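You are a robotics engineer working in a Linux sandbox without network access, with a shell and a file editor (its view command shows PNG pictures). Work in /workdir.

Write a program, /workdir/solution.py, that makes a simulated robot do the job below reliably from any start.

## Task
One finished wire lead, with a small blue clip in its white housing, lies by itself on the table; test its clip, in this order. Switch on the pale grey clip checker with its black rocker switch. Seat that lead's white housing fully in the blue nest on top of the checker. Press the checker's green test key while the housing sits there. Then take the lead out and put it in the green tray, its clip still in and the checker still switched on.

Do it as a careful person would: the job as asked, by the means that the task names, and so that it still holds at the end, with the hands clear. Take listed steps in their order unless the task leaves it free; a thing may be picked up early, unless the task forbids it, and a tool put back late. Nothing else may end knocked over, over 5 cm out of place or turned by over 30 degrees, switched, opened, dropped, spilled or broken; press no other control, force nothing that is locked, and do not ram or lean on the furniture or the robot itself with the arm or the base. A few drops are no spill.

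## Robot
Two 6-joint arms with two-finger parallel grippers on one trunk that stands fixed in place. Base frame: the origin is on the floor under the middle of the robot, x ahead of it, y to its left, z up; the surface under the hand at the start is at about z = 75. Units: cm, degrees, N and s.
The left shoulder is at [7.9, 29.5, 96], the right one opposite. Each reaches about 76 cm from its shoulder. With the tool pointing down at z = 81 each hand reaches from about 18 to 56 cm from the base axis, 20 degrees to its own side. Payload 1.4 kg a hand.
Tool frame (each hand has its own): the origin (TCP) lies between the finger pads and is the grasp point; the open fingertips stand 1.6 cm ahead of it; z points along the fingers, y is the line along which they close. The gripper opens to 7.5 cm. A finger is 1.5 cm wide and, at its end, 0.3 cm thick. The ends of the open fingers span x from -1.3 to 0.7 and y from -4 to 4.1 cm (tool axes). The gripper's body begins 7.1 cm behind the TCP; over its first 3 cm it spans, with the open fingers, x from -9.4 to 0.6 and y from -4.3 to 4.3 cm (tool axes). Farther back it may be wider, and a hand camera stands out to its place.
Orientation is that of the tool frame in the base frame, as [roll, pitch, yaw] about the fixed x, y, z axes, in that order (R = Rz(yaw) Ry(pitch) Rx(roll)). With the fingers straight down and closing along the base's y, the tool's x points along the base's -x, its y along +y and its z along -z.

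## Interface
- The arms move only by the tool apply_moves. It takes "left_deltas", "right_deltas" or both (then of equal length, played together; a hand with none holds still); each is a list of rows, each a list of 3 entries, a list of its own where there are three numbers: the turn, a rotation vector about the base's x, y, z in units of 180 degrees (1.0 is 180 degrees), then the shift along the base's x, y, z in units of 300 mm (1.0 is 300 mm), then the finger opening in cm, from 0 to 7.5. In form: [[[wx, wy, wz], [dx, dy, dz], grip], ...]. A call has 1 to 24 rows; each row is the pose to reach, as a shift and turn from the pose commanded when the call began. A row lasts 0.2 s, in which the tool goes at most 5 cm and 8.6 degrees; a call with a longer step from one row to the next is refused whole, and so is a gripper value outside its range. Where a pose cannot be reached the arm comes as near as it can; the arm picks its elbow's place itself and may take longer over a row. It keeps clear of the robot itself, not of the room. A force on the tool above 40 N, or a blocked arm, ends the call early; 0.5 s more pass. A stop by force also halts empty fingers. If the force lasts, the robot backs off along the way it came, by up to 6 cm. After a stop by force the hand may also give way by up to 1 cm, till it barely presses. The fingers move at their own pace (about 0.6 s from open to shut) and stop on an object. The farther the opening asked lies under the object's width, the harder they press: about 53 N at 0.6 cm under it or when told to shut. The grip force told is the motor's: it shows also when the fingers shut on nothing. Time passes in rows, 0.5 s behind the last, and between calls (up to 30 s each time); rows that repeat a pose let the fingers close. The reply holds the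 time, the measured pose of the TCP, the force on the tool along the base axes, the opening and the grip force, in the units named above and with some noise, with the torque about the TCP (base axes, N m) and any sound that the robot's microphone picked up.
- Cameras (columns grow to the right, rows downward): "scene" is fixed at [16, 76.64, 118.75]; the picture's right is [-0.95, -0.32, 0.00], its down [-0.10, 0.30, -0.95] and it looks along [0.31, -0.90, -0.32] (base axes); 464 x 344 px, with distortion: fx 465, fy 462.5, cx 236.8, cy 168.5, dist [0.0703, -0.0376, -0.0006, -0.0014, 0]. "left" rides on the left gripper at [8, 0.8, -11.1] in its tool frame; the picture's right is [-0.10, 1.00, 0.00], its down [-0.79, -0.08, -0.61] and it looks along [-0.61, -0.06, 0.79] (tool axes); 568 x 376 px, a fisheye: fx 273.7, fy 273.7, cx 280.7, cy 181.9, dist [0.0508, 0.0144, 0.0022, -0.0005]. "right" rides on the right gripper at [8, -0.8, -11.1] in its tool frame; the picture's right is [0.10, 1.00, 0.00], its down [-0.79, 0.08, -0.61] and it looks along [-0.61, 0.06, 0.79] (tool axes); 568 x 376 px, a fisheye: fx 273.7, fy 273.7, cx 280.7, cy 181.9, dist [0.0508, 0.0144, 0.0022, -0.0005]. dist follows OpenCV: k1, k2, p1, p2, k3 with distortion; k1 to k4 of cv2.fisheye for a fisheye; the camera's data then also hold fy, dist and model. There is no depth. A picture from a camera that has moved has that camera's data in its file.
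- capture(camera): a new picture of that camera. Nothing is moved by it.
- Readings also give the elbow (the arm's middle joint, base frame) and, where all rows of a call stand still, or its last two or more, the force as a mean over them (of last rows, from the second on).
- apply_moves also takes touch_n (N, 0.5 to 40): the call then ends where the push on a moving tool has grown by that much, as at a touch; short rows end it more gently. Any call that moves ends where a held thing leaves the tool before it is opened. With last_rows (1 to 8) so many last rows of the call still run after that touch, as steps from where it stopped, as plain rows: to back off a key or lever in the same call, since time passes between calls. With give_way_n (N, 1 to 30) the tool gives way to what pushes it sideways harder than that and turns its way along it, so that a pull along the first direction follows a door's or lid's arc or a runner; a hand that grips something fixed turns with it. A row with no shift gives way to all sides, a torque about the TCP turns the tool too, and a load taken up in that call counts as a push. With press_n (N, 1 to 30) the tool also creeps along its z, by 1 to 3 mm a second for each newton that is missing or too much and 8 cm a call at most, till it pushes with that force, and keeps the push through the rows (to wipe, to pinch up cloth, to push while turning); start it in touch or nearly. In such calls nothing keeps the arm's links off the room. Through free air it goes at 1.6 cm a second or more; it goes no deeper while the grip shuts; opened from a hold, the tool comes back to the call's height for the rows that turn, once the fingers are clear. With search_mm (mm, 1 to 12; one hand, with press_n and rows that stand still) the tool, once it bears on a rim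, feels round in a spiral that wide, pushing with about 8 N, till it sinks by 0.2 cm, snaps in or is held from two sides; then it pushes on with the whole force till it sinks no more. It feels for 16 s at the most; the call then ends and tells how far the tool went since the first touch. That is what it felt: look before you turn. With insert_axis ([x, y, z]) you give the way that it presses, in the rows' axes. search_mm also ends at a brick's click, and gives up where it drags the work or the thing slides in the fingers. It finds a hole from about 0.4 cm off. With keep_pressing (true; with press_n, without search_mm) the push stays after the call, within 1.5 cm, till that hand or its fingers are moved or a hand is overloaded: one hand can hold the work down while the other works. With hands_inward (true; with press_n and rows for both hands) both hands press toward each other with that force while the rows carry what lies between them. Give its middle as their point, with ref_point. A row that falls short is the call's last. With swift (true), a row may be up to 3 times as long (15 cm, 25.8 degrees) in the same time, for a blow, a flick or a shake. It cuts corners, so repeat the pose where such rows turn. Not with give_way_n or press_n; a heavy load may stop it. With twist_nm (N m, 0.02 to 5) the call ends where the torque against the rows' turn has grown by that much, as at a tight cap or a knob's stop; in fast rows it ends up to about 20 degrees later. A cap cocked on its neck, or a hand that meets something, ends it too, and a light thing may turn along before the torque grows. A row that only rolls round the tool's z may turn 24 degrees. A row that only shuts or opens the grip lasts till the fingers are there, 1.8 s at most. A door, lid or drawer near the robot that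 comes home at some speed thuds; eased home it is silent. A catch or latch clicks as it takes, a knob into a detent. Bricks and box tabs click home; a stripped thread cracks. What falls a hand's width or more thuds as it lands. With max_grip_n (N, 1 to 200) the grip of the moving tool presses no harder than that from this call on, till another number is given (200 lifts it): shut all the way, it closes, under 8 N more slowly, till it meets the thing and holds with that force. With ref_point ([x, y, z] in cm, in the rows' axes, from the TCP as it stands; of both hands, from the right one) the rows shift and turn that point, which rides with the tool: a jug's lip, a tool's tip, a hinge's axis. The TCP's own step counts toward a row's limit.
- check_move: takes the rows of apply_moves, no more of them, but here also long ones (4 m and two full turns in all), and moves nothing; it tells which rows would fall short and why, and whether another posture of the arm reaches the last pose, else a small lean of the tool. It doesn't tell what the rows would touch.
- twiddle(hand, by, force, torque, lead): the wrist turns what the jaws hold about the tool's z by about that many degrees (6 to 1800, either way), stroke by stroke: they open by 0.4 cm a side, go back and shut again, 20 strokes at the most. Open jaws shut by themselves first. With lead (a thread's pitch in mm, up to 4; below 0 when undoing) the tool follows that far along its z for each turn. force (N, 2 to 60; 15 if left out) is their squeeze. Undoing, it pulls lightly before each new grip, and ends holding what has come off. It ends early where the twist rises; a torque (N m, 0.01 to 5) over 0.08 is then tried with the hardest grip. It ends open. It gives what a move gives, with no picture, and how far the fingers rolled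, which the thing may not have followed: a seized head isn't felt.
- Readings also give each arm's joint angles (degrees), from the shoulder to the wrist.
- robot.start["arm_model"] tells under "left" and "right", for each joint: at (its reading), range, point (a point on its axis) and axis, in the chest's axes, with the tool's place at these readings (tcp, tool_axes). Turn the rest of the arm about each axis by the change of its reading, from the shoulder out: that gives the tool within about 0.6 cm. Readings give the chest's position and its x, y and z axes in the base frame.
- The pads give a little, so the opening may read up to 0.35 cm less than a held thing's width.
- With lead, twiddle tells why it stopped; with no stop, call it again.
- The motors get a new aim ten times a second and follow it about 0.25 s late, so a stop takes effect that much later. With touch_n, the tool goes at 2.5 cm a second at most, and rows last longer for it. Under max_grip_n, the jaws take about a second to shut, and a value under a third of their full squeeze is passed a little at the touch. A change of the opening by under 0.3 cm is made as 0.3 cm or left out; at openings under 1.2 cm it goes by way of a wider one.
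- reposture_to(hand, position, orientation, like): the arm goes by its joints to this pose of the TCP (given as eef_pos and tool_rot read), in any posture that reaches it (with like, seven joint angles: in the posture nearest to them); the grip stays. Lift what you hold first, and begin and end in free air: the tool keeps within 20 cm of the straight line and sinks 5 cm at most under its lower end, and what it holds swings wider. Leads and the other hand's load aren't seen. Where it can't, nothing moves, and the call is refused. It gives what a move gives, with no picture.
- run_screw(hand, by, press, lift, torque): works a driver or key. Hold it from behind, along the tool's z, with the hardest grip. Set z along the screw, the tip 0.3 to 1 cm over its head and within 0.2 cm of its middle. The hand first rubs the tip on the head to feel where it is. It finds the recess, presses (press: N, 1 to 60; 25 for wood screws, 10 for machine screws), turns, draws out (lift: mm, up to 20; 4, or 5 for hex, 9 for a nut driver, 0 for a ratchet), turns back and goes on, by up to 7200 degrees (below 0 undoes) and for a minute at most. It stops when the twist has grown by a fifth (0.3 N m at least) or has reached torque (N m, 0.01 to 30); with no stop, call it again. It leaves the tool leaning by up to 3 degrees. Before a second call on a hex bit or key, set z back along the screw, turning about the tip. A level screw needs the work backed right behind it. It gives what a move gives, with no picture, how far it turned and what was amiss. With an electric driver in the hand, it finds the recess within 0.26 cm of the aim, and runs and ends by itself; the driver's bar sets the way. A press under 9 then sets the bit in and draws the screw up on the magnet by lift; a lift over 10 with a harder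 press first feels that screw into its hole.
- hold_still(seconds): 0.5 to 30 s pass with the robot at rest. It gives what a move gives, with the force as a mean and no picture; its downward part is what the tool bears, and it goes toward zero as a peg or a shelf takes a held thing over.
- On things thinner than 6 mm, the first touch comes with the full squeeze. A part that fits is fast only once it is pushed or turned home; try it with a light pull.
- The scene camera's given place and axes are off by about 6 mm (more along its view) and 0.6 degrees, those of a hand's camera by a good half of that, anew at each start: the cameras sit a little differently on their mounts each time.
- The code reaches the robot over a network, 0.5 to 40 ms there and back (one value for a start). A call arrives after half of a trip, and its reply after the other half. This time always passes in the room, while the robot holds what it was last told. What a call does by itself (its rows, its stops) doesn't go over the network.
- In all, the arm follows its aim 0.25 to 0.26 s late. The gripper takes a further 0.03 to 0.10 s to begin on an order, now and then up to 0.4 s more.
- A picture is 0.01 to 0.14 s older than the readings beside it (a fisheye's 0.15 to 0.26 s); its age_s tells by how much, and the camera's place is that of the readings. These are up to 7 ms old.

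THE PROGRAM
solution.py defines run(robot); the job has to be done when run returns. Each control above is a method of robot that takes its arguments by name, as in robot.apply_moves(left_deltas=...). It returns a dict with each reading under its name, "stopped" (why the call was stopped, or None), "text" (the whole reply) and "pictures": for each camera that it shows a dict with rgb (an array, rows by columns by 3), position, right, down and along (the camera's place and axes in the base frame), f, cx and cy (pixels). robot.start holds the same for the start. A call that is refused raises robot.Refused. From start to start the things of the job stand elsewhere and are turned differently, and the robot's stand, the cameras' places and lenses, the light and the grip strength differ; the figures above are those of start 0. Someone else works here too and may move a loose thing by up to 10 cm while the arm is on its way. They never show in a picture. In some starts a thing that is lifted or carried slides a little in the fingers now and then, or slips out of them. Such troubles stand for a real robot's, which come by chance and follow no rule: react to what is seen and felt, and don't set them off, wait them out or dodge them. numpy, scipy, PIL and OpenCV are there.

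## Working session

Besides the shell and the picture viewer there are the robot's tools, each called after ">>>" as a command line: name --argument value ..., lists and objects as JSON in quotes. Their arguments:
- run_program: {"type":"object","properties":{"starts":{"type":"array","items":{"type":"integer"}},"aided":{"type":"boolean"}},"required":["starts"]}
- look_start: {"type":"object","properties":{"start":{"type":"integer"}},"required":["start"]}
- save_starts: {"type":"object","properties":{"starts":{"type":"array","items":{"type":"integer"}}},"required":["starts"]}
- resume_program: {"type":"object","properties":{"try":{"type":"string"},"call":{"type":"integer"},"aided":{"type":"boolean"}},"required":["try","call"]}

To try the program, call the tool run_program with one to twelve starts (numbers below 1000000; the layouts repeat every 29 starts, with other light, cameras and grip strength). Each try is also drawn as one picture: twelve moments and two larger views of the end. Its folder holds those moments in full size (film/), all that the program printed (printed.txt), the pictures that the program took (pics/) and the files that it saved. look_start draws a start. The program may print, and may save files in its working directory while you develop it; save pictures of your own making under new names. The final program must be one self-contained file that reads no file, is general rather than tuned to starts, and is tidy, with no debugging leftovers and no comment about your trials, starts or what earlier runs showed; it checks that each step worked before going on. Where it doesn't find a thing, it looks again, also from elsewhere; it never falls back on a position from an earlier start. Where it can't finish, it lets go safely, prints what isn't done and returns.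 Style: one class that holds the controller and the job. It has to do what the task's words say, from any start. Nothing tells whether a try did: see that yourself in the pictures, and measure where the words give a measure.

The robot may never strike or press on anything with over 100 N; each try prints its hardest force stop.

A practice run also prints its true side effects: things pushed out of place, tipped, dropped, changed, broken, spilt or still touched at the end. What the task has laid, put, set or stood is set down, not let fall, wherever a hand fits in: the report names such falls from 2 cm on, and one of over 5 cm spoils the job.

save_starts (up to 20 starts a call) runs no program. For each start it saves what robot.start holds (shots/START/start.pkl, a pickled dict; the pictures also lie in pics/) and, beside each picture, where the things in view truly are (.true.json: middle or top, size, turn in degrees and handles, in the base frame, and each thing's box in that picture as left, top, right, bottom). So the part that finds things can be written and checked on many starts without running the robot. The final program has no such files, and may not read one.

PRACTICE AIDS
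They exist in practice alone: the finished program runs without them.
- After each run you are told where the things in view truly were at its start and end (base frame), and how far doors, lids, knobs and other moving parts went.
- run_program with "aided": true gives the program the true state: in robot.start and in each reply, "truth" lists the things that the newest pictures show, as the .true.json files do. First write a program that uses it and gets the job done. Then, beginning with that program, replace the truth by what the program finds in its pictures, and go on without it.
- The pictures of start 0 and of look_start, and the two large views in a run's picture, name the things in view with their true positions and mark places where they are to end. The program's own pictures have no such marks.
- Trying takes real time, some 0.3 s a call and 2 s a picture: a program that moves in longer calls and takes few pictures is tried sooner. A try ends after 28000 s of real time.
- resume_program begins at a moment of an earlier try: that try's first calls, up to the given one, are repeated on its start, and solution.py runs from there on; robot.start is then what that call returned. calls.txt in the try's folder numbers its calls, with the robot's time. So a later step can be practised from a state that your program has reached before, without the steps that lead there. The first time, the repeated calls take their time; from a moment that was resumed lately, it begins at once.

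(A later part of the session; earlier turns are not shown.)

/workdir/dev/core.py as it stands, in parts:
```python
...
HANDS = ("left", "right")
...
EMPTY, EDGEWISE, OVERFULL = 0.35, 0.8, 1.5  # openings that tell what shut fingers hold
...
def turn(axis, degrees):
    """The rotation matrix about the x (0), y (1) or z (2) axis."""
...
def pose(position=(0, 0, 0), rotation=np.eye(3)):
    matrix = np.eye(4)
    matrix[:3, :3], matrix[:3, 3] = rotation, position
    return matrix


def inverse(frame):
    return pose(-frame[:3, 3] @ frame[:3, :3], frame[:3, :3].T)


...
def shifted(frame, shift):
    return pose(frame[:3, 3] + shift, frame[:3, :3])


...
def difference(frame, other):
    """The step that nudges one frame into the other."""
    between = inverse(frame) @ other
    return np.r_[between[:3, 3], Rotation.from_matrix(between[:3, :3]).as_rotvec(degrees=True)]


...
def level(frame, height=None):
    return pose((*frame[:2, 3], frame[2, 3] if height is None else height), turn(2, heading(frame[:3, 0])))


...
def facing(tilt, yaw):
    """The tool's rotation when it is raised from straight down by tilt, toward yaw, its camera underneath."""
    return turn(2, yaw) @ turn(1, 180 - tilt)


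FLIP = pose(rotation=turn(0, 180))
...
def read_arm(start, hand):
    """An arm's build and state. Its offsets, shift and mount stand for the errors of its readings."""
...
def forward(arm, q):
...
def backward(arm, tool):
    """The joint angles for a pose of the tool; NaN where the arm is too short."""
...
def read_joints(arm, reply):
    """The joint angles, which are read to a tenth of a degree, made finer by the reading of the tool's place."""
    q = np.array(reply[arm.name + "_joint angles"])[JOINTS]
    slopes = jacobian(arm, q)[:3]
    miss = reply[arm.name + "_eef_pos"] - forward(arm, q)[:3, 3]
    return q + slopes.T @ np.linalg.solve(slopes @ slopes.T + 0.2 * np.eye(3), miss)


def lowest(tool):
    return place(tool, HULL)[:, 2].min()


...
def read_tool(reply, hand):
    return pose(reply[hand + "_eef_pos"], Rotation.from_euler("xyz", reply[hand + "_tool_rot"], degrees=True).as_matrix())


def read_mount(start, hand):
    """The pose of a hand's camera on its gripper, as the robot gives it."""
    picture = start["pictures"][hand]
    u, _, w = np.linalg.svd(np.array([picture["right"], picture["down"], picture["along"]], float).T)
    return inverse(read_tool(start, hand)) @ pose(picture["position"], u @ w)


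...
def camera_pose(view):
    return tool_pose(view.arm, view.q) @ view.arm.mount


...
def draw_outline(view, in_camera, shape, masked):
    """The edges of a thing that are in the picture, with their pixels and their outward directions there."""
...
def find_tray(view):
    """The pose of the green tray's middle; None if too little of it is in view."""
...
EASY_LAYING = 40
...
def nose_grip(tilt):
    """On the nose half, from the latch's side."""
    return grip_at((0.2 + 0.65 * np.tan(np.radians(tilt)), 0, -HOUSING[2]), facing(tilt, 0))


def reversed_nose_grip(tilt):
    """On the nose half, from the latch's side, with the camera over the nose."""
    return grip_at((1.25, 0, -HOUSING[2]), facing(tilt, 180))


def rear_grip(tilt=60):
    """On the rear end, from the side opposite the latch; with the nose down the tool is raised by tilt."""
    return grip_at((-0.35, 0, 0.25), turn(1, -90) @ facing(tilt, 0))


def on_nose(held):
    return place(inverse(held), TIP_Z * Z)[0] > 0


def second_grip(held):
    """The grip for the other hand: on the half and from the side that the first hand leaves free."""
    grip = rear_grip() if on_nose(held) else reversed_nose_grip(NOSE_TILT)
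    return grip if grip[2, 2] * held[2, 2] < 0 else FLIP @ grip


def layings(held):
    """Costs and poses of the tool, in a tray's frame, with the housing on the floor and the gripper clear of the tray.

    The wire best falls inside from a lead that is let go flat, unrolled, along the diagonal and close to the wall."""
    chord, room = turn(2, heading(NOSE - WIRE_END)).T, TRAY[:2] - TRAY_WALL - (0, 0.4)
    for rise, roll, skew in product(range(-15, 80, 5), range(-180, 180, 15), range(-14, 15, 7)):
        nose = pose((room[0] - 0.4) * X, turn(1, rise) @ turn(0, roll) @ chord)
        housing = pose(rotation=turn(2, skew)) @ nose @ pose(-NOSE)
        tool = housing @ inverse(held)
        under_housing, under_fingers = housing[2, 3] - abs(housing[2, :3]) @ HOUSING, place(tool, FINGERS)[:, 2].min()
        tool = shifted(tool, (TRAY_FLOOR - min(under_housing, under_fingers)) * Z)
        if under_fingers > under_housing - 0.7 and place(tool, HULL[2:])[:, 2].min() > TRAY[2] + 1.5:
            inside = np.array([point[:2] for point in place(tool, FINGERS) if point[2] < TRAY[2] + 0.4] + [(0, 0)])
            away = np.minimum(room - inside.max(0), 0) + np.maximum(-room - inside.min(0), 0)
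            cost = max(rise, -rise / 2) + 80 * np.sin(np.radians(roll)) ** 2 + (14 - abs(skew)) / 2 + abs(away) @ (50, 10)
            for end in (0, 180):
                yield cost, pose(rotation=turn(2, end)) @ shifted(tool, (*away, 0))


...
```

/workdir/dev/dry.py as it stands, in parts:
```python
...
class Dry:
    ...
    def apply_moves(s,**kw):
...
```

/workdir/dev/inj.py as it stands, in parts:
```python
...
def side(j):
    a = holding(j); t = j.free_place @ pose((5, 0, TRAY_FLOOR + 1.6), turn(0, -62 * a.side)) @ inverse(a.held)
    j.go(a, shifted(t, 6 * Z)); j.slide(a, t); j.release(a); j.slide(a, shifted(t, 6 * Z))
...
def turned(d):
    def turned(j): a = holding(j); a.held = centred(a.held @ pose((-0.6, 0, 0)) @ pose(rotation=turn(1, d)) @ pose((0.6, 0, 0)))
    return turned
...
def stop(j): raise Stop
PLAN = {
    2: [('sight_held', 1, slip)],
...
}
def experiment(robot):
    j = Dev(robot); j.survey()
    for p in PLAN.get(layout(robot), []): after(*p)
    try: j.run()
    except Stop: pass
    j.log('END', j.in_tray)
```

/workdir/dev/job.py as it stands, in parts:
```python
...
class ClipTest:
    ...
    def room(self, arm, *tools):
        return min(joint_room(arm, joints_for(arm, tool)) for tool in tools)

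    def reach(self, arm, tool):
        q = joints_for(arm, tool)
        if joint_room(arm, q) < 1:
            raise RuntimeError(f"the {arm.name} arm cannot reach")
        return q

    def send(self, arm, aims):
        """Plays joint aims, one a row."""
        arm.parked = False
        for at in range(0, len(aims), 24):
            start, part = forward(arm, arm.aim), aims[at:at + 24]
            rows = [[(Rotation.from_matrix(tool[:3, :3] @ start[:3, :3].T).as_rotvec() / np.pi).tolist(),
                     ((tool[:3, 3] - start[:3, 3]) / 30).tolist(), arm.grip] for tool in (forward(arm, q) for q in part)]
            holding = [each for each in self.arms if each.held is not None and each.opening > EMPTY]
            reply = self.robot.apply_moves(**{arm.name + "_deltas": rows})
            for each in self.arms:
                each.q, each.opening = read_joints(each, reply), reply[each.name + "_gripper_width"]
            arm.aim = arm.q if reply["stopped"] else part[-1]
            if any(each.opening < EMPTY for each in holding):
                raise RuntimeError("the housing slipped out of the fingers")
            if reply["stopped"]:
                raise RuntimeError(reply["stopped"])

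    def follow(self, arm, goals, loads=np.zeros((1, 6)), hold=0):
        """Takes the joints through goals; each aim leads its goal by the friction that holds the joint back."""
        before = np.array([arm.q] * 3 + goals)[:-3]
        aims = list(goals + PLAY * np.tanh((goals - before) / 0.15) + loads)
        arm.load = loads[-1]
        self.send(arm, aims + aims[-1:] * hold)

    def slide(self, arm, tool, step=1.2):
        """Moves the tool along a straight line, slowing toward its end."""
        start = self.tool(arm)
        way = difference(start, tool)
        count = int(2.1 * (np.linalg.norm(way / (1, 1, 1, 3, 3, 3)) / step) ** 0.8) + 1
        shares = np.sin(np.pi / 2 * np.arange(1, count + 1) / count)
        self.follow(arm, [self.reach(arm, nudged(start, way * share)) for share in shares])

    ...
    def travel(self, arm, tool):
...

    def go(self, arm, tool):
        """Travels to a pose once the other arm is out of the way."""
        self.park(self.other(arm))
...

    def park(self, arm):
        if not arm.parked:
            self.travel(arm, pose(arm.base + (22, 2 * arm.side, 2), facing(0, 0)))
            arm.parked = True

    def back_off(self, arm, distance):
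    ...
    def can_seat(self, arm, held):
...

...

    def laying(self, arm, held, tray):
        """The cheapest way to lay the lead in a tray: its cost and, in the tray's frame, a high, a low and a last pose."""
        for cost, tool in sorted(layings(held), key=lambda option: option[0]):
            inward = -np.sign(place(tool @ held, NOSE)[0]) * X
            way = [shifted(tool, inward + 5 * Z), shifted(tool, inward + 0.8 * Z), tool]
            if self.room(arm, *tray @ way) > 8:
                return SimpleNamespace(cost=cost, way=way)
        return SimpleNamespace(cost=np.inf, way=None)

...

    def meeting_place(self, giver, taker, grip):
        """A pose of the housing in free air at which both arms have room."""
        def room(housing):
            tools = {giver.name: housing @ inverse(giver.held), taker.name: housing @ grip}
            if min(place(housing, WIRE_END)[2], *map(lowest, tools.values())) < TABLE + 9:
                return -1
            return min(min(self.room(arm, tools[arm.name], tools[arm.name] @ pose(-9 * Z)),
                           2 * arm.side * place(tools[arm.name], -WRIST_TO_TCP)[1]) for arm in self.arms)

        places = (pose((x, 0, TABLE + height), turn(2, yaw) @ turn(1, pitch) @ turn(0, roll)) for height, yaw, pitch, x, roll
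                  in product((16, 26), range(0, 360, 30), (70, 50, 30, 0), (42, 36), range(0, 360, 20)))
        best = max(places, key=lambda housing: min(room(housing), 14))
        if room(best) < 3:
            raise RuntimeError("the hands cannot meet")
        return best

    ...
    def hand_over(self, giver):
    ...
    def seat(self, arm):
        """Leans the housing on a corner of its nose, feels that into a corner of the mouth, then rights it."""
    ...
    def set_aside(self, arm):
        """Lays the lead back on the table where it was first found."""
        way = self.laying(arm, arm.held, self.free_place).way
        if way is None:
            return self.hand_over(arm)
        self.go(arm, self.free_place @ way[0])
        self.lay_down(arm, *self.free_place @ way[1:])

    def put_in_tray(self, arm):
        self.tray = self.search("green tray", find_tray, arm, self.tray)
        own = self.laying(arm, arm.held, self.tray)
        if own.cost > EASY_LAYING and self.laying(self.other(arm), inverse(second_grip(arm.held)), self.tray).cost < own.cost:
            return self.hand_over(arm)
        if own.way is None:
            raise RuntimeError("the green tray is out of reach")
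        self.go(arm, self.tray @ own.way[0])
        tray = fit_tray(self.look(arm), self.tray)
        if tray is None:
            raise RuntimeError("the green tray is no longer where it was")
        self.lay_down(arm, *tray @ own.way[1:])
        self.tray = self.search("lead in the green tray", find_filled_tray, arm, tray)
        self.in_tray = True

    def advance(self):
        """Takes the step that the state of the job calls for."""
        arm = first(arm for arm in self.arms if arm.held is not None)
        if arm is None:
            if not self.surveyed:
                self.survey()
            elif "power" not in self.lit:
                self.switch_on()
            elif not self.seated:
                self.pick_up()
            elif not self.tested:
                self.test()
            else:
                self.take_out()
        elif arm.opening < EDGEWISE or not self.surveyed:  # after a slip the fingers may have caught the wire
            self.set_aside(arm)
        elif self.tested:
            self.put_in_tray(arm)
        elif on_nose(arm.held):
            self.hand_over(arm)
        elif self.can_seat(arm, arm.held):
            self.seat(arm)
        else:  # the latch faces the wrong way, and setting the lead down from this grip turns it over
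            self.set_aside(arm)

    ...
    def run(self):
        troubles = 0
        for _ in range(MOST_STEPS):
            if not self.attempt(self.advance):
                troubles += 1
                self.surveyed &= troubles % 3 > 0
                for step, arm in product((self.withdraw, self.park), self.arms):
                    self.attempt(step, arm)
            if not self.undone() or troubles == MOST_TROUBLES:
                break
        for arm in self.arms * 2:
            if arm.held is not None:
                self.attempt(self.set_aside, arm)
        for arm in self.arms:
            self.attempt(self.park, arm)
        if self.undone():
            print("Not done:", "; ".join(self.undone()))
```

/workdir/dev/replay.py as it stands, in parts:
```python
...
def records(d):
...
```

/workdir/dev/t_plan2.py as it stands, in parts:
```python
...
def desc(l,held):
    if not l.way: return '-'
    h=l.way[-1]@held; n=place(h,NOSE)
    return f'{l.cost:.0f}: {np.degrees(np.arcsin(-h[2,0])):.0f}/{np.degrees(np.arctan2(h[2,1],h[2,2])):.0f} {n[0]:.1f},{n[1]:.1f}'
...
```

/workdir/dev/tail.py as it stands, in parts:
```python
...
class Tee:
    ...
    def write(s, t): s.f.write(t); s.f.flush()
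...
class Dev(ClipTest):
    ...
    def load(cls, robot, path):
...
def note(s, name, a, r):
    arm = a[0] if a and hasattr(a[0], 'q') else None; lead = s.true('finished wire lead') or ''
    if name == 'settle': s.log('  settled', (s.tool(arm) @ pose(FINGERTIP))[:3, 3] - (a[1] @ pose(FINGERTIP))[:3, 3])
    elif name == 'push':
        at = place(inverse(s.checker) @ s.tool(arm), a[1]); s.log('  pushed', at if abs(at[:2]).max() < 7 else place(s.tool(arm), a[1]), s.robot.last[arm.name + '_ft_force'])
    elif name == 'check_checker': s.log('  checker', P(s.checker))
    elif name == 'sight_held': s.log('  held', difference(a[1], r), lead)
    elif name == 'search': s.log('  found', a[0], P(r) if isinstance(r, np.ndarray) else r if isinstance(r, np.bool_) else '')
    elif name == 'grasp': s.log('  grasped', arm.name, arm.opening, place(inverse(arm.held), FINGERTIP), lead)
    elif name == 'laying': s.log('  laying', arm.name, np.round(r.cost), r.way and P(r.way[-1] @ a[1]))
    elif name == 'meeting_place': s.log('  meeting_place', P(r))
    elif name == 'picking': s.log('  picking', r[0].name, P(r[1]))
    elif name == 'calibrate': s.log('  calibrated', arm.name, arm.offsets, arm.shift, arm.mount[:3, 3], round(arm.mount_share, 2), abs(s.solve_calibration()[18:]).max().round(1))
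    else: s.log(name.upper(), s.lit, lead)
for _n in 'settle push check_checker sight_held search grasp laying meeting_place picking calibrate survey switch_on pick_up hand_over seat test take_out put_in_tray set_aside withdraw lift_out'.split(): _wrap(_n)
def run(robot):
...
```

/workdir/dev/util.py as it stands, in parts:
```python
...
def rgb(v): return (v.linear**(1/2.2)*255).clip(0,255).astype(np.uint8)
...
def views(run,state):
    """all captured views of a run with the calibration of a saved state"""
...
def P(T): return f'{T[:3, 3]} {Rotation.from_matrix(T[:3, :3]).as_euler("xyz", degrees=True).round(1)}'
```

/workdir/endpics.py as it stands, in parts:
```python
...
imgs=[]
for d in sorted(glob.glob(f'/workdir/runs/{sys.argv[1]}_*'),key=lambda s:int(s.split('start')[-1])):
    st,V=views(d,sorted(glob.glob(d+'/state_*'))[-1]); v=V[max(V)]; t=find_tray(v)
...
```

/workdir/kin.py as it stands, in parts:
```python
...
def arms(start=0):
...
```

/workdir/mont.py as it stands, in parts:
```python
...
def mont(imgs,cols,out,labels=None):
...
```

View /workdir/pics/v.png

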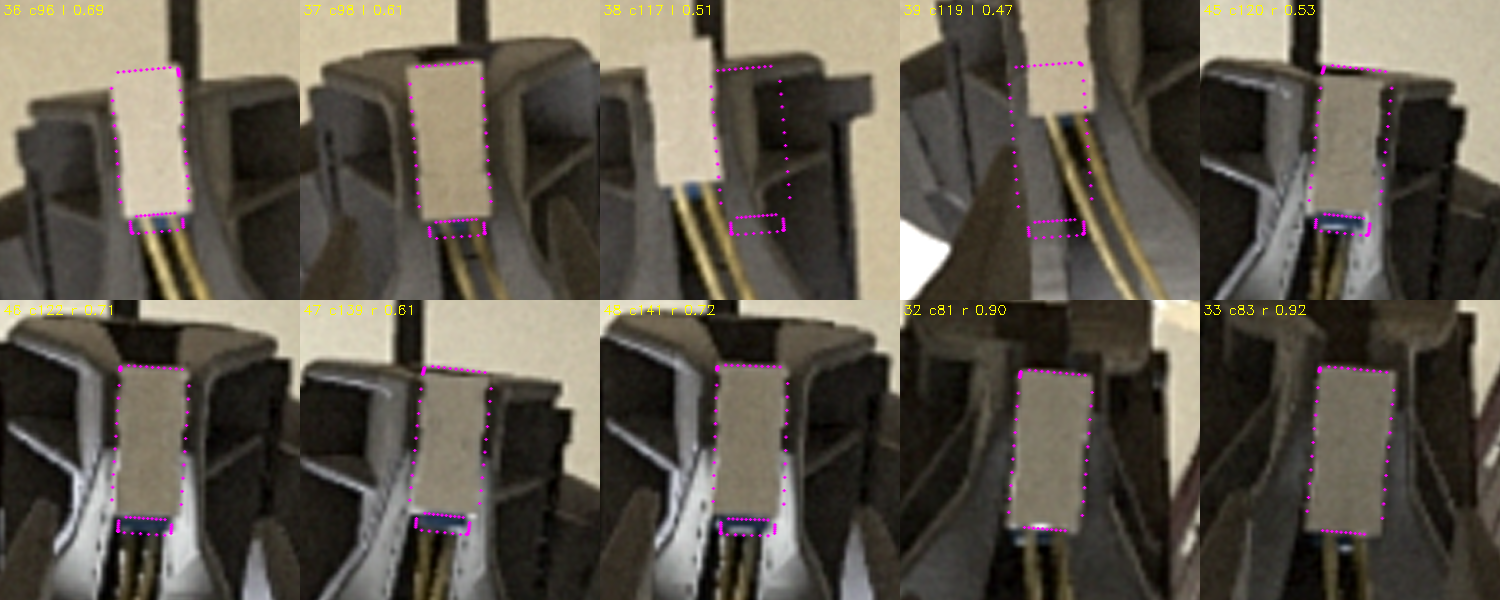

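```bash
cd /workdir && python3 - <<'E'
import pickle,numpy as np
f=open('runs/025_start2/rec.pkl','rb');n=0
while True:
    try: name,kw,rep=pickle.load(f)
    except EOFError: break
    if (n>=246 or 181<n<186) and name=='apply_moves':
        k=list(kw)[0]; h=k.split('_')[0]
        print(n,h,len(kw[k]),np.round(np.array(kw[k][-1][1])*30,1),rep[h+'_eef_pos'],rep[h+'_joint angles'],'|',' '.join(l for l in rep['text'].split('\n') if not l.startswith(('left_','right_','clock','chest')))[:260])
    n+=1
E
```

```text
182 right 3 [ 0. -0. -0.] [24.34, -9.16, 79.35] [49.0, 9.6, 0.0, 141.6, 10.1, 99.1, 34.2] | right joints allow a turn about the tool's z of: [80.0, 0.0]
183 right 3 [ 0. -0.  0.] [24.39, -9.14, 79.36] [49.0, 9.6, 0.0, 141.6, 10.0, 99.1, 34.2] | right joints allow a turn about the tool's z of: [80.0, 0.0]
184 right 3 [-0.  0. -0.] [24.36, -9.14, 79.35] [49.0, 9.6, 0.0, 141.6, 10.1, 99.1, 34.2] | right joints allow a turn about the tool's z of: [80.0, 0.0]
185 right 6 [-0.2 -0.4 -1.1] [24.42, -9.17, 79.35] [48.8, 9.6, 0.0, 141.6, 10.0, 99.1, 34.2] | right hand out of reach, approached as far as the arm can: row 3 (row 3: the arm would meet the robot's body; short by 0.4 cm and 0.0 degrees) right joints allow a turn about the tool's z of: [80.0, 0.0]
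246 left 8 [-4.9 14.   0.4] [28.3, 31.49, 97.94] [-4.1, -1.6, 0.0, 106.1, 74.8, 88.6, -3.8] | left joints allow a turn about the tool's z of: [120.0, -130.0]
247 right 24 [17.3 12.1 -4.1] [48.37, -19.41, 96.53] [11.4, 0.6, 0.0, 124.2, 8.8, 68.4, -91.4] | right joints allow a turn about the tool's z of: [220.0, -20.0]
249 right 24 [-8.4 16.1 -0.2] [39.9, -3.09, 96.18] [39.0, 1.1, 0.0, 122.4, 8.2, 104.9, 64.7] | right joints allow a turn about the tool's z of: [50.0, -190.0]
250 right 7 [-0.3  2.6  1.5] [39.58, -0.47, 97.64] [44.1, 1.4, 0.0, 122.1, 8.5, 112.1, 91.7] | right joints allow a turn about the tool's z of: [20.0, -220.0]
252 right 24 [10.  -8.8  6. ] [49.55, -9.2, 104.23] [32.2, 27.1, 0.0, 62.1, 60.1, 97.9, -49.4] | right joints allow a turn about the tool's z of: [170.0, -60.0]
253 right 10 [ 3.6 -1.2  2.2] [53.06, -10.31, 106.44] [29.2, 37.8, 0.0, 40.0, 77.5, 94.8, -89.4] | right joints allow a turn about the tool's z of: [20.0, -20.0]
255 right 24 [-5.   6.5  0.4] [56.38, -8.34, 110.39] [29.1, 44.7, 0.0, 22.7, 77.0, 94.0, -88.2] | right hand out of reach, approached as far as the arm can: row 1 (row 1: joint 4 at its end (1 is at the shoulder); short by 1.6 cm and 2.0 degrees) right joints allow a turn about the tool's z of: [0.0, -20.0]
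256 right 10 [1.9 2.1 0.9] [56.74, -8.08, 110.69] [29.1, 43.5, 0.0, 25.1, 74.0, 93.9, -86.7] | right hand out of reach, approached as far as the arm can: row 1 (row 1: joint 4 at its end (1 is at the shoulder); short by 0.4 cm and 4.0 degrees) right joints allow a turn about the tool's z of: [0.0, -30.0]
```

```bash
cd /workdir && python3 - <<'E'
import pickle,glob,re
from collections import Counter
for d in sorted(glob.glob('runs/0[12][0-9]_*')):
    if int(d[5:8])<18: continue
    f=open(d+'/rec.pkl','rb');n=0;out=[]
    while True:
        try: name,kw,rep=pickle.load(f)
        except EOFError: break
        if name=='apply_moves':
            ls=[l for l in rep['text'].split('\n') if not l.startswith(('left_','right_','clock','chest')) and 'joints allow a turn' not in l[:40] and l.strip()]
            if ls: out.append((n,' '.join(ls)[:210]))
        n+=1
    if out: print(d[5:],len(out),out[0])
E
```

```text
018_start1 2 (43, 'heard: click')
018_start10 2 (47, 'heard: click')
018_start11 2 (47, 'heard: click')
018_start12 2 (40, 'heard: click')
018_start13 2 (44, 'heard: click')
018_start3 2 (43, 'heard: click')
018_start6 2 (44, 'heard: click')
018_start7 2 (41, 'heard: click')
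018_start8 2 (47, 'heard: click')
018_start9 2 (43, 'heard: click')
019_start14 2 (43, 'heard: click')
019_start15 2 (44, 'heard: click')
019_start16 2 (42, 'heard: click')
019_start18 2 (43, 'heard: click')
019_start19 2 (43, 'heard: click')
019_start20 2 (46, 'heard: click')
019_start21 2 (42, 'heard: click')
019_start22 2 (45, 'heard: click')
019_start23 2 (44, 'heard: click')
019_start24 2 (50, 'heard: click')
019_start25 2 (46, 'heard: click')
019_start26 2 (46, 'heard: click')
020_start1003 2 (45, 'heard: click')
020_start123456 2 (50, 'heard: click')
020_start20455 2 (38, 'heard: click')
020_start222222 2 (42, 'heard: click')
020_start31337 2 (46, 'heard: click')
020_start345678 2 (45, 'heard: click')
020_start48211 2 (40, 'heard: click')
020_start500001 2 (42, 'heard: click')
020_start50500 2 (44, 'heard: click')
020_start654321 2 (41, 'heard: click')
020_start77777 2 (42, 'heard: click')
020_start999998 2 (41, 'heard: click')
021_start2 1 (46, 'heard: click')
021_start27 1 (43, 'heard: click')
021_start28 1 (40, 'heard: click')
022_start2 1 (42, 'heard: click')
022_start28 1 (40, 'heard: click')
023_start0 2 (48, 'heard: click')
023_start15 2 (44, 'heard: click')
023_start21 2 (41, 'heard: click')
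023_start22 2 (46, 'heard: click')
023_start24 2 (43, 'heard: click')
023_start3 2 (44, 'heard: click')
024_start0 2 (44, 'heard: click')
024_start1 2 (45, 'heard: click')
024_start2 2 (41, 'heard: click')
024_start21 2 (41, 'heard: click')
024_start24 2 (45, 'heard: click')
024_start3 2 (43, 'heard: click')
024_start4 2 (42, 'heard: click')
024_start5 3 (43, 'heard: click')
024_start6 2 (44, 'heard: click')
024_start7 2 (41, 'heard: click')
024_start8 2 (49, 'heard: click')
024_start9 2 (44, 'heard: click')
025_start0 2 (44, 'heard: click')
025_start1 2 (44, 'heard: click')
025_start2 7 (41, 'heard: click')
025_start21 2 (42, 'heard: click')
025_start24 2 (50, 'heard: click')
025_start3 2 (41, 'heard: click')
025_start4 2 (39, 'heard: click')
025_start5 1 (43, 'heard: click')
025_start6 2 (45, 'heard: click')
025_start7 2 (41, 'heard: click')
025_start8 2 (48, 'heard: click')
```

```bash
cd /workdir && cat > notes_in.py <<'E'
import pickle,glob,re,sys
for d in sorted(sum((glob.glob(f'/workdir/runs/{a}_*') for a in sys.argv[1:]),[])):
    f=open(d+'/rec.pkl','rb');n=0;out=[]
    while True:
        try: name,kw,rep=pickle.load(f)
        except EOFError: break
        if name not in('start','capture'):
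            ls=[l for l in rep['text'].split('\n') if not l.startswith(('left_','right_','clock','chest','heard: click')) and 'joints allow a turn' not in l[:40] and l.strip()]
            if ls: out.append((n,' '.join(ls)[:200]))
        n+=1
    if out: print(d.split('/')[-1],len(out),out[0])
E
python3 notes_in.py 018 019 020 023 024 025
```

```text
024_start2 1 (66, 'heard: thud')
024_start5 1 (132, 'heard: thud')
025_start2 6 (65, 'heard: thud')
```

```bash
cd /workdir && python3 - <<'E'
p='/workdir/dev/core.py'; s=open(p).read()
s=s.replace('''            for end in (0, 180):
                yield cost, pose(rotation=turn(2, end)) @ shifted(tool, (*away, 0))
''','''            yield cost, shifted(tool, (*away, 0))
''')
s=s.replace('''def second_grip(held):''','''def can_pass(held):
    """Whether the fingers leave room for a second pair; those of a reversed nose grip slope over the rear half."""
    return not on_nose(held) or held[0, 0] < 0


def second_grip(held):''')
s=s.replace('''def lowest(tool):''','''def parking(arm):
    return pose(arm.base + (22, 2 * arm.side, 2), facing(0, 0))


def lowest(tool):''')
open(p,'w').write(s)
p='/workdir/dev/job.py'; s=open(p).read()
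a=s.index("    def send(self, arm, aims):"); b=s.index("    def follow(self")
s=s[:a]+'''    def take_readings(self, reply):
        holding = [arm for arm in self.arms if arm.held is not None and arm.opening > EMPTY]
        for arm in self.arms:
            arm.q, arm.opening = read_joints(arm, reply), reply[arm.name + "_gripper_width"]
        return any(arm.opening < EMPTY for arm in holding)

    def send(self, arm, aims):
        """Plays joint aims, one a row."""
        arm.parked = False
        for at in range(0, len(aims), 24):
            start, part = forward(arm, arm.aim), aims[at:at + 24]
            rows = [[(Rotation.from_matrix(tool[:3, :3] @ start[:3, :3].T).as_rotvec() / np.pi).tolist(),
                     ((tool[:3, 3] - start[:3, 3]) / 30).tolist(), arm.grip] for tool in (forward(arm, q) for q in part)]
            self.take_reply(arm, part[-1], self.robot.apply_moves(**{arm.name + "_deltas": rows}))

'''+s[b:]
a=s.index("    def take_readings("); b=s.index("    def send(self")
s=s[:a]+'''    def take_reply(self, arm, aim, reply):
        """Notes the readings after a move to an aim, and raises what went wrong in it."""
        trouble = reply["stopped"] or ("the arm fell short" if "out of reach" in reply["text"] else None)
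        for each in self.arms:
            opening = reply[each.name + "_gripper_width"]
            if each.held is not None and opening < EMPTY < each.opening:
                trouble = "the housing slipped out of the fingers"
            each.q, each.opening = read_joints(each, reply), opening
        arm.aim = arm.q if reply["stopped"] or "out of reach" in reply["text"] else aim
        if trouble:
            raise RuntimeError(trouble)

'''+s[b:]
s=s.replace('''        trouble = reply["stopped"] or ("the arm fell short" if "out of reach" in reply["text"] else None)
''','''        trouble = reply["stopped"] or ("the arm fell short" if "out of reach" in reply["text"] else None)
        arm.aim = read_joints(arm, reply) if trouble else aim
''').replace('''        arm.aim = arm.q if reply["stopped"] or "out of reach" in reply["text"] else aim
''','')
s=s.replace('''            self.travel(arm, pose(arm.base + (22, 2 * arm.side, 2), facing(0, 0)))
            arm.parked = True
''','''            self.travel(arm, parking(arm))
            arm.parked = True

    def reset_aim(self, arm):
        """Names the parking pose outright; after a move that fell short, it is not known what the rows count from."""
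        q = self.reach(arm, parking(arm))
        tool = forward(arm, q)
        self.take_reply(arm, q, self.robot.reposture_to(
            hand=arm.name, position=tool[:3, 3].tolist(), like=np.insert(q, 2, 0).tolist(),
            orientation=Rotation.from_matrix(tool[:3, :3]).as_euler("xyz", degrees=True).tolist()))
''')
s=s.replace("product((self.withdraw, self.park), self.arms)","product((self.withdraw, self.park, self.reset_aim), self.arms)")
a=s.index("    def laying(self"); b=s.index("    def meeting_place(")
s=s[:a]+'''    def laying(self, arm, held, tray, yaws=(0, 180)):
        """The cheapest way to lay the lead in a tray: its cost and, in the tray's frame, a high, a low and a last pose."""
        for (cost, tool), yaw in product(sorted(layings(held), key=lambda option: option[0]), yaws):
            way = pose(rotation=turn(2, yaw)) @ [shifted(tool, (-1, 0, 5)), shifted(tool, (-1, 0, 0.8)), tool]
            if self.room(arm, *tray @ way) > 8:
                return SimpleNamespace(cost=cost, way=way)
        return SimpleNamespace(cost=np.inf, way=None)

    def picking(self, likely):
        """The arm and the grip with which to pick the lead up; once it is tested, those that lay it best in the tray."""
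        lead, other = level(self.lead), self.other(likely)
        plain, reverse = [nose_grip(tilt) for tilt in (10, 20, 30, 40)], [reversed_nose_grip(tilt) for tilt in (15, 30, 40)]
        options = [(arm, grip) for arm, grips in ((likely, plain), (other, plain + reverse), (likely, reverse))
                   for grip in grips if self.room(arm, lead @ grip, shifted(lead @ grip, 8 * Z)) > 8]
        if not options:
            raise RuntimeError("the lead lies out of reach")
        return min(options, key=lambda option: self.tested and self.laying(option[0], inverse(option[1]), self.tray).cost)

'''+s[b:]
s=s.replace('''        """Lays the lead back on the table where it was first found."""
        way = self.laying(arm, arm.held, self.free_place).way
''','''        """Lays the lead back on the table where it was first found, its nose as it was or to one side."""
        way = self.laying(arm, arm.held, self.free_place, (0, 90, -90)).way
''')
s=s.replace('''        if own.cost > EASY_LAYING and self.laying(self.other(arm), inverse(second_grip(arm.held)), self.tray).cost < own.cost:
            return self.hand_over(arm)
''','''        if own.cost > EASY_LAYING and can_pass(arm.held):
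            if self.laying(self.other(arm), inverse(second_grip(arm.held)), self.tray).cost < own.cost:
                return self.hand_over(arm)
''')
s=s.replace('''        elif on_nose(arm.held):
            self.hand_over(arm)
        elif self.can_seat(arm, arm.held):
            self.seat(arm)
        else:  # the latch faces the wrong way, and setting the lead down from this grip turns it over
''','''        elif on_nose(arm.held) and can_pass(arm.held) and self.can_seat(self.other(arm), inverse(rear_grip())):
            self.hand_over(arm)
        elif not on_nose(arm.held) and self.can_seat(arm, arm.held):
            self.seat(arm)
        else:  # setting the lead down turns it round, or over, for a better grip
''')
open(p,'w').write(s)
p='/workdir/dev/inj.py'; s=open(p).read()
a=s.index("PLAN = {"); b=s.index("def experiment")
s=s[:a]+'''def short(j):
    a = j.arms[1]; j.go(a, pose((30, -12, 84), facing(0, 0)))
    j.slide(a, pose((16, -6, 84), facing(0, 0)))
PLAN = {
    2: [('sight_held', 1, slip)],
    7: [('pick_up', 1, turned(6)), ('test', 1, stop)],
    1: [('pick_up', 1, turned(11)), ('test', 1, stop)],
    4: [('pick_up', 1, turned(-7)), ('test', 1, stop)],
    6: [('pick_up', 1, turned(-12)), ('test', 1, stop)],
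    8: [('pick_up', 1, turned(8)), ('hand_over', 1, norock), ('lift_out', 1, rock), ('test', 1, stop)],
    5: [('hand_over', 1, flip), ('test', 1, stop)],
    3: [('hand_over', 1, flip), ('test', 1, stop)],
    9: [('switch_on', 1, short), ('test', 1, stop)],
}
'''+s[b:]
open(p,'w').write(s)
E
sed -i "s/r.way and P(r.way\[-1\] @ a\[1\])/r.way is not None and P(r.way[-1] @ a[1])/; s/withdraw lift_out'/withdraw lift_out reset_aim'/" dev/tail.py
python3 build.py; sed -i 's/if not l.way:/if l.way is None:/' dev/t_plan2.py; python3 dev/t_plan2.py | cut -c1-600; python3 -c "
from solution import *
for g in (nose_grip(10),nose_grip(40),reversed_nose_grip(15),FLIP@nose_grip(10),FLIP@reversed_nose_grip(40),rear_grip(),FLIP@rear_grip()): print(on_nose(inverse(g)),can_pass(inverse(g)))"; python3 endpics.py 025
```

```text
0l 50: 50/174 -7.4,1.9 N 13: -6/14 -7.6,0.9 | 1l 35: 35/176 7.4,-1.9 N 5: -10/-1 7.4,-1.9 | 2l 10: 10/179 -7.4,-1.9 | 3r - N 33: -2/-30 -7.6,-0.4 | 4l 5: 5/180 -7.4,1.9 | 5l 25: 19/163 7.4,-1.9 | 6l 5: 5/180 7.4,-1.9 | 7l 5: 5/180 7.4,-1.9 | 8l 15: 11/-166 7.4,1.9 | 9l 30: 30/177 7.4,-1.9 N 5: -10/-1 7.4,-1.9 | 10l 10: 10/179 -7.4,-1.9 | 11l 5: 5/180 7.4,-1.9 | 12l 20: 20/178 -7.4,1.9 | 13l 20: 16/-166 7.4,1.9 | 14l 5: 5/180 -7.4,1.9 | 15l 35: 35/176 -7.4,1.9 N 5: -10/-1 -7.4,1.9 | 16l 5: 5/180 7.4,-1.9 | 17l 5: 5/180 7.4,1.9 | 18l 30: 30/177 7.4,-1.9 N 5: -10/-1 7.4,-1.9 | 19l 5: 5/180 -7.4,1
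True True
True True
True False
True True
True False
False True
False True
```

```bash
cd /workdir && sed -i "s/for d in sorted(glob.glob(f'\/workdir\/runs\/{sys.argv\[1\]}_\*'),key=lambda s:int(s.split('start')\[-1\])):/for d in sorted(glob.glob(f'\/workdir\/runs\/{sys.argv[1]}_*'),key=lambda s:int(s.split('start')[-1])):\n    if sys.argv[2:] and d.split('start')[-1] not in sys.argv[2:]: continue/" endpics.py && python3 endpics.py 025 0 3 21 24; for s in 0 3 21 24; do n=$(grep -a "PUT_IN" runs/025_start$s/log.txt | tail -1 | cut -c2-4); grep -a laying runs/025_start$s/log.txt | tail -1; python3 tr.py runs/025_start$s $((n-7)) $((n-2)) | cut -c1-75; done
```

```text
[148 271s f49]   laying left 14.0 [-6.24  1.   -0.25] [ 14.5  -6.4 171.2]
150 capture [-5.1  0.9  4.5] [57.9, 16.6, 80.9] 99.0 96 [63.0, 17.2, 76.4] 
151 apply_moves [-5.1  0.9  0.4] [57.9, 16.6, 76.8] 99.0 96 [63.0, 17.2, 76
152 apply_moves [-5.7  1.1 -0.3] [57.2, 16.6, 76.0] 100.0 96 [63.0, 17.2, 7
153 apply_moves [-5.8  1.2 -0.3] [57.1, 16.6, 76.1] 100.0 96 [63.0, 17.2, 7
154 apply_moves [-5.8  1.  -0.4] [57.2, 16.5, 76.0] 101.0 101 [63.0, 17.2, 
155 apply_moves [-5.8  1.  -0.4] [57.2, 16.5, 76.0] 101.0 101 [63.0, 17.2, 
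[126 242s f41]   laying left 34.0 [6.36 0.19 0.07] [-30.3  -2.3  11.6]
128 capture [-4.7  0.2  5. ] [65.9, 14.9, 81.4] 34.0 92 [67.6, 10.5, 76.4] 
129 apply_moves [-5.   0.1  0.7] [65.7, 15.1, 77.1] 34.0 92 [67.6, 10.5, 76
130 apply_moves [-6.   0.1 -0.3] [65.3, 16.0, 76.1] 34.0 92 [67.6, 10.5, 76
131 apply_moves [-5.9  0.1  0.1] [65.3, 15.9, 76.5] 34.0 93 [67.6, 10.5, 76
132 apply_moves [-6.3  0.7 -0.4] [65.7, 16.5, 76.0] 25.0 101 [67.6, 10.5, 7
133 apply_moves [-6.3  0.7 -0.4] [65.7, 16.5, 76.0] 25.0 101 [67.6, 10.5, 7
[128 248s f42]   laying left 12.0 [-6.24  0.96 -0.24] [ 14.9  -1.4 171.2]
130 capture [ 5.1 -0.7  4.2] [58.4, 6.7, 80.6] 94.0 91 [63.5, 7.2, 76.4] No
131 apply_moves [ 3.8 -0.5  0.7] [59.7, 6.8, 77.1] 95.0 90 [63.5, 7.2, 76.4
132 apply_moves [ 4.5 -0.9 -0.4] [58.9, 7.1, 76.0] 95.0 90 [63.5, 7.2, 76.4
133 apply_moves [ 4.7 -1.1 -0.3] [58.7, 7.2, 76.1] 95.0 91 [63.5, 7.2, 76.4
134 apply_moves [ 4.7 -1.  -0.5] [58.7, 7.1, 75.9] 97.0 91 [63.5, 7.2, 76.4
135 apply_moves [ 4.7 -1.  -0.5] [58.7, 7.1, 75.9] 97.0 91 [63.5, 7.2, 76.4
[151 266s f48]   laying left 11.0 [-6.4   0.89 -0.25] [ 14.5  -6.4 178.2]
153 capture [ 4.9 -0.5  3.9] [54.6, 12.0, 80.2] 115.0 96 [59.3, 13.6, 76.3]
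154 apply_moves [ 5.  -0.7  0.1] [54.5, 12.1, 76.4] 116.0 96 [59.3, 13.6, 7
155 apply_moves [ 5.3 -0.8 -0.3] [54.1, 11.9, 76.0] 116.0 95 [59.2, 13.5, 7
156 apply_moves [ 5.4 -0.8 -0.3] [54.0, 11.9, 76.0] 116.0 96 [59.2, 13.5, 7
157 apply_moves [ 5.4 -0.6 -0.4] [54.1, 11.7, 75.9] 119.0 94 [59.2, 13.5, 7
158 apply_moves [ 5.4 -0.6 -0.4] [54.1, 11.7, 75.9] 119.0 94 [59.2, 13.5, 7
```

View /workdir/pics/p.png

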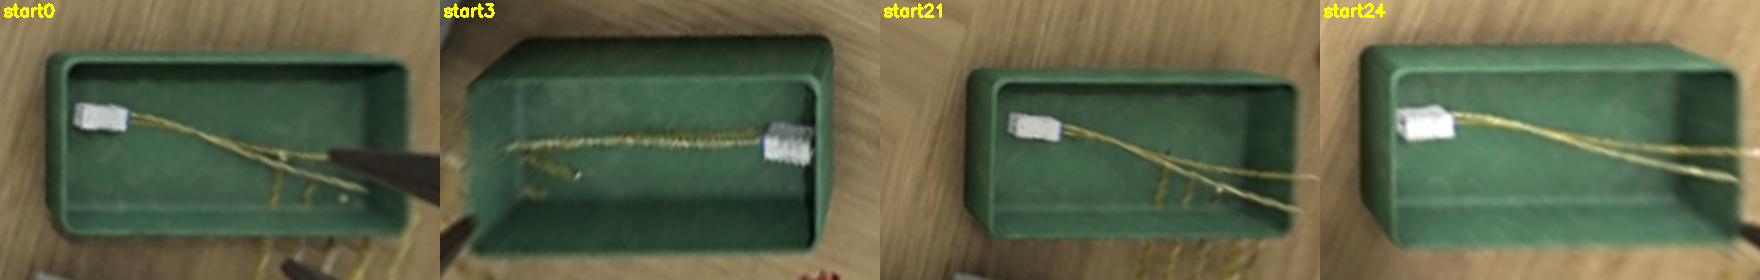

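```bash
cd /workdir && python3 - <<'E'
import cv2,sys,glob
from mont import mont
fs=[]
for s in (21,24,0,3):
    f=sorted(glob.glob(f'runs/025_start{s}/fits/*.png')); fs+=f[-3:-1]
mont([cv2.imread(f)[...,::-1] for f in fs],4,'pics/v.png')
E
for s in 21 24; do tail -8 runs/025_start$s/log.txt | head -5 | cut -c1-120; done
```

```text
[128 248s f42]   found green tray [62.36  7.12 76.17] [ 0.   0.  12.8]
[128 248s f42]   laying left 12.0 [-6.24  0.96 -0.24] [ 14.9  -1.4 171.2]
[131 252s f43]   settled [ 0.15 -0.08  0.19]
[132 254s f43]   pushed [55.95  7.16 76.08] [-11.8, 4.6, 2.4]
[137 261s f44]   found lead in the green tray [56.87  8.7  76.19] [ 0.   0.  13.4]
[151 266s f48]   found green tray [60.79 12.84 76.04] [ 0.   0.  24.7]
[151 266s f48]   laying left 11.0 [-6.4   0.89 -0.25] [ 14.5  -6.4 178.2]
[154 271s f49]   settled [-0.03 -0.03 -0.03]
[155 273s f49]   pushed [53.68 10.56 76.55] [4.9, -1.2, 2.7]
[160 279s f50]   found lead in the green tray [60.56 12.53 76.04] [ 0.   0.  24.5]
```

View /workdir/pics/v.png

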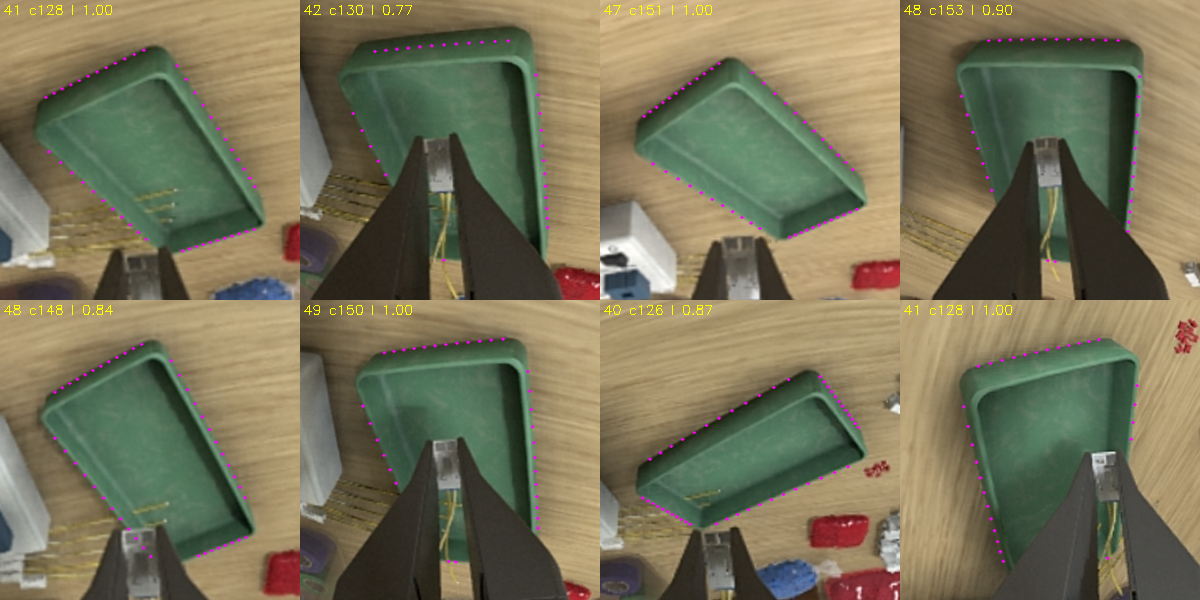

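```bash
cd /workdir && cat > dev/t_still.py <<'E'
import sys; sys.path.insert(0,'/workdir/dev')
from util import *
out=[]
for d in sorted(sum((glob.glob(f'/workdir/runs/{a}_*') for a in sys.argv[1:]),[])):
    f=open(d+'/rec.pkl','rb');n=0
    while True:
        try: name,kw,rep=pickle.load(f)
        except EOFError: break
        if name=='start': M={h:read_mount(rep,h) for h in HANDS}
        if 'left_eef_pos' in rep: last=rep
        if name=='capture':
            h=kw['camera']; p=rep['pictures'][h]; u,_,w=np.linalg.svd(np.array([p['right'],p['down'],p['along']],float).T)
            e=difference(read_tool(last,h)@M[h],pose(p['position'],u@w)); out.append((np.linalg.norm(e[3:]),np.linalg.norm(e[:3]),d.split('/')[-1],n))
        n+=1
out.sort(reverse=True); print(len(out),np.percentile([o[:2] for o in out],[50,90,99],axis=0).T); print([(round(a,1),round(b,1),c,n) for a,b,c,n in out[:8]])
E
python3 dev/t_still.py 020 024 025; python3 pv.py runs/025_start21 1 137; python3 - <<'E'
import pickle
f=open('/workdir/runs/025_start21/rec.pkl','rb')
for n in range(138):
    name,kw,rep=pickle.load(f)
    if n>=134 and name!='capture': print(n,len(list(kw.values())[0]),rep['left_eef_pos'],rep['left_joint angles'])
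E
```

```text
1512 [[0.09 0.16 0.23]
 [0.07 0.16 0.26]]
[(np.float64(0.3), np.float64(0.1), '024_start3', 7), (np.float64(0.3), np.float64(0.1), '025_start6', 100), (np.float64(0.3), np.float64(0.1), '025_start3', 115), (np.float64(0.3), np.float64(0.1), '024_start8', 11), (np.float64(0.3), np.float64(0.0), '025_start3', 117), (np.float64(0.3), np.float64(0.1), '025_start3', 7), (np.float64(0.3), np.float64(0.1), '024_start3', 129), (np.float64(0.2), np.float64(0.0), '024_start3', 17)]
134 3 [57.28, 6.69, 78.54] [20.2, 65.6, 0.0, 49.7, 42.3, 82.6, 28.3]
135 7 [58.29, 6.5, 83.28] [20.0, 68.1, 0.0, 34.1, 55.3, 82.6, 27.8]
136 8 [49.54, 8.32, 93.6] [27.7, 28.9, 0.0, 81.2, 38.8, 97.7, 15.7]
```

View /workdir/pics/p.png

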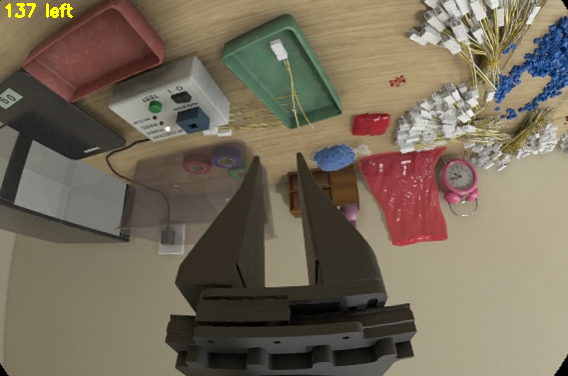

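```bash
cd /workdir && cat > dev/t_tray5.py <<'E'
import sys; sys.path.insert(0,'/workdir/dev')
from util import *
d='/workdir/runs/025_start21'
st,V=views(d,sorted(glob.glob(d+'/state_*'))[-1]); v=V[137]; c=camera_pose(v); print(P(c), [ (a.offsets,a.shift) for a in st['arms']][0])
t=find_tray(v); print(P(t)); o=cv2.resize(rgb(v),None,fx=3,fy=3,interpolation=cv2.INTER_CUBIC)
for T,col in ((t,(255,0,255)),(pose((63.5,7.2,76.3),turn(2,13)),(255,255,0)),(st['tray'],(0,255,255))):
    e,p,n=draw_outline(v,inverse(c)@T,tray_outline,False)
    for a in p: cv2.circle(o,tuple((a*3+1).astype(int)),2,col,-1)
cv2.imwrite('/workdir/pics/p.png',o[:500,400:1300,::-1])
E
python3 dev/t_tray5.py
```

```text
[36.39 12.56 98.21] [114.1  -2.5  74.5] (array([-0.5 ,  0.17,  0.96,  2.76, -0.03, -0.94]), array([ 0.03, -0.13,  0.04]))
[56.87  8.7  76.19] [ 0.   0.  13.4]
```

View /workdir/pics/p.png

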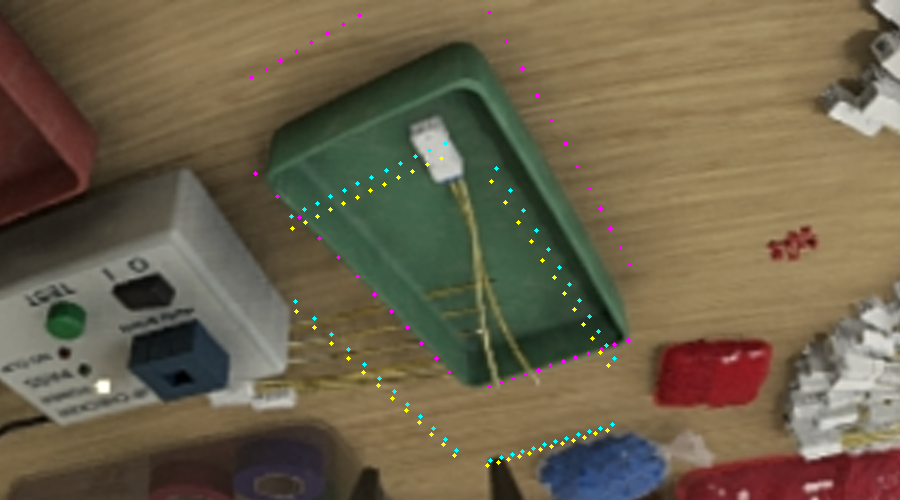

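```bash
cd /workdir && cat > dev/t_still.py <<'E'
import sys; sys.path.insert(0,'/workdir/dev')
from util import *
out=[]
for d in sorted(sum((glob.glob(f'/workdir/runs/{a}_*') for a in sys.argv[1:]),[])):
    if d.endswith('025_start2'): continue
    f=open(d+'/rec.pkl','rb');n=0
    while True:
        try: name,kw,rep=pickle.load(f)
        except EOFError: break
        if name=='start': M={h:read_mount(rep,h) for h in HANDS}; A={h:read_arm(rep,h) for h in HANDS}; clock=0
        if name=='apply_moves':
            k=list(kw)[0]; h=k.split('_')[0]; a=A[h]; s=forward(a,a.aim)
            Q=np.array([a.aim]+[backward(a,pose(s[:3,3]+30*np.array(r[1]),Rotation.from_rotvec(np.pi*np.array(r[0])).as_matrix()@s[:3,:3])) for r in kw[k]]); a.aim=Q[-1]
            info=(len(kw[k]),rep['clock']-clock,abs(np.diff(Q,axis=0)).max(0),read_joints(a,rep)-a.aim); clock=rep['clock']
        if 'left_eef_pos' in rep: last=rep
        if name=='capture':
            h=kw['camera']; p=rep['pictures'][h]; u,_,w=np.linalg.svd(np.array([p['right'],p['down'],p['along']],float).T)
            e=difference(read_tool(last,h)@M[h],pose(p['position'],u@w)); out.append((d.split('/')[-1],n,e,p.get('age_s'),*info))
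        n+=1
pickle.dump(out,open('/tmp/still.pkl','wb'))
for o in out:
    if o[0]=='025_start21' and o[1]>118: print(*o[1:])
print('fastest'); 
for o in sorted(out,key=lambda o:-o[6][1:3].max())[:8]: print(*o[:2],*o[4:])
E
python3 dev/t_still.py 020 024 025
```

```text
119 [ 0.05 -0.07 -0.05 -0.06  0.06  0.06] 0.223 5 1.6000000000000227 [1.41 1.02 0.8  0.57 1.39 0.56] [-0.47 -0.34  0.59 -0.19 -0.68  0.24]
128 [ 0.02 -0.03 -0.   -0.05  0.01 -0.03] 0.245 21 4.800000000000011 [0.2  1.49 3.86 6.31 4.19 1.82] [-0.27 -0.46  0.25 -0.19 -0.72 -0.42]
130 [-0.   -0.01  0.   -0.02 -0.02  0.04] 0.234 8 2.5 [1.35 6.54 7.29 2.2  2.72 2.31] [ 0.29 -1.46  2.22 -1.27  0.49 -0.26]
137 [ 0.05 -0.04  0.01  0.02  0.07  0.01] 0.224 8 2.3000000000000114 [1.42 7.18 8.67 3.01 2.76 2.22] [-0.29  0.79 -0.79  0.37 -0.35  0.34]
fastest
020_start654321 12 9 2.8000000000000007 [ 2.96  5.48 12.01 10.    4.26  0.56] [ 0.55 -1.44  1.77 -1.23  0.58  0.74]
025_start3 26 9 3.3999999999999986 [ 2.8   4.84 11.81 10.43  4.17  0.52] [-0.17 -0.19 -0.15 -0.13 -0.47 -0.06]
025_start3 31 10 3.5999999999999943 [ 2.53  5.15 11.75  9.8   3.76  0.6 ] [ 0.21  0.03 -0.32  0.09  0.35  0.25]
024_start4 12 10 3.400000000000002 [ 2.44  4.98 11.65  9.87  3.68  0.61] [ 0.22 -0.47  0.1   0.03  0.28  0.13]
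025_start4 12 10 3.3999999999999986 [ 2.44  4.98 11.65  9.87  3.7   0.43] [ 0.25 -0.58  0.35 -0.09  0.28  0.13]
024_start2 106 10 3.3000000000000114 [ 2.49  4.94 11.62  9.87  3.76  0.69] [ 0.12 -0.8   1.15 -0.8   0.24  0.04]
025_start4 24 9 3.5 [ 2.88  4.84 11.57 10.21  4.21  0.8 ] [ 0.05 -0.24 -0.38  0.16 -0.15  0.15]
024_start2 174 10 3.0 [ 2.52  4.94 11.5   9.72  3.76  0.68] [ 0.17 -1.    1.24 -0.74  0.45  0.16]
```

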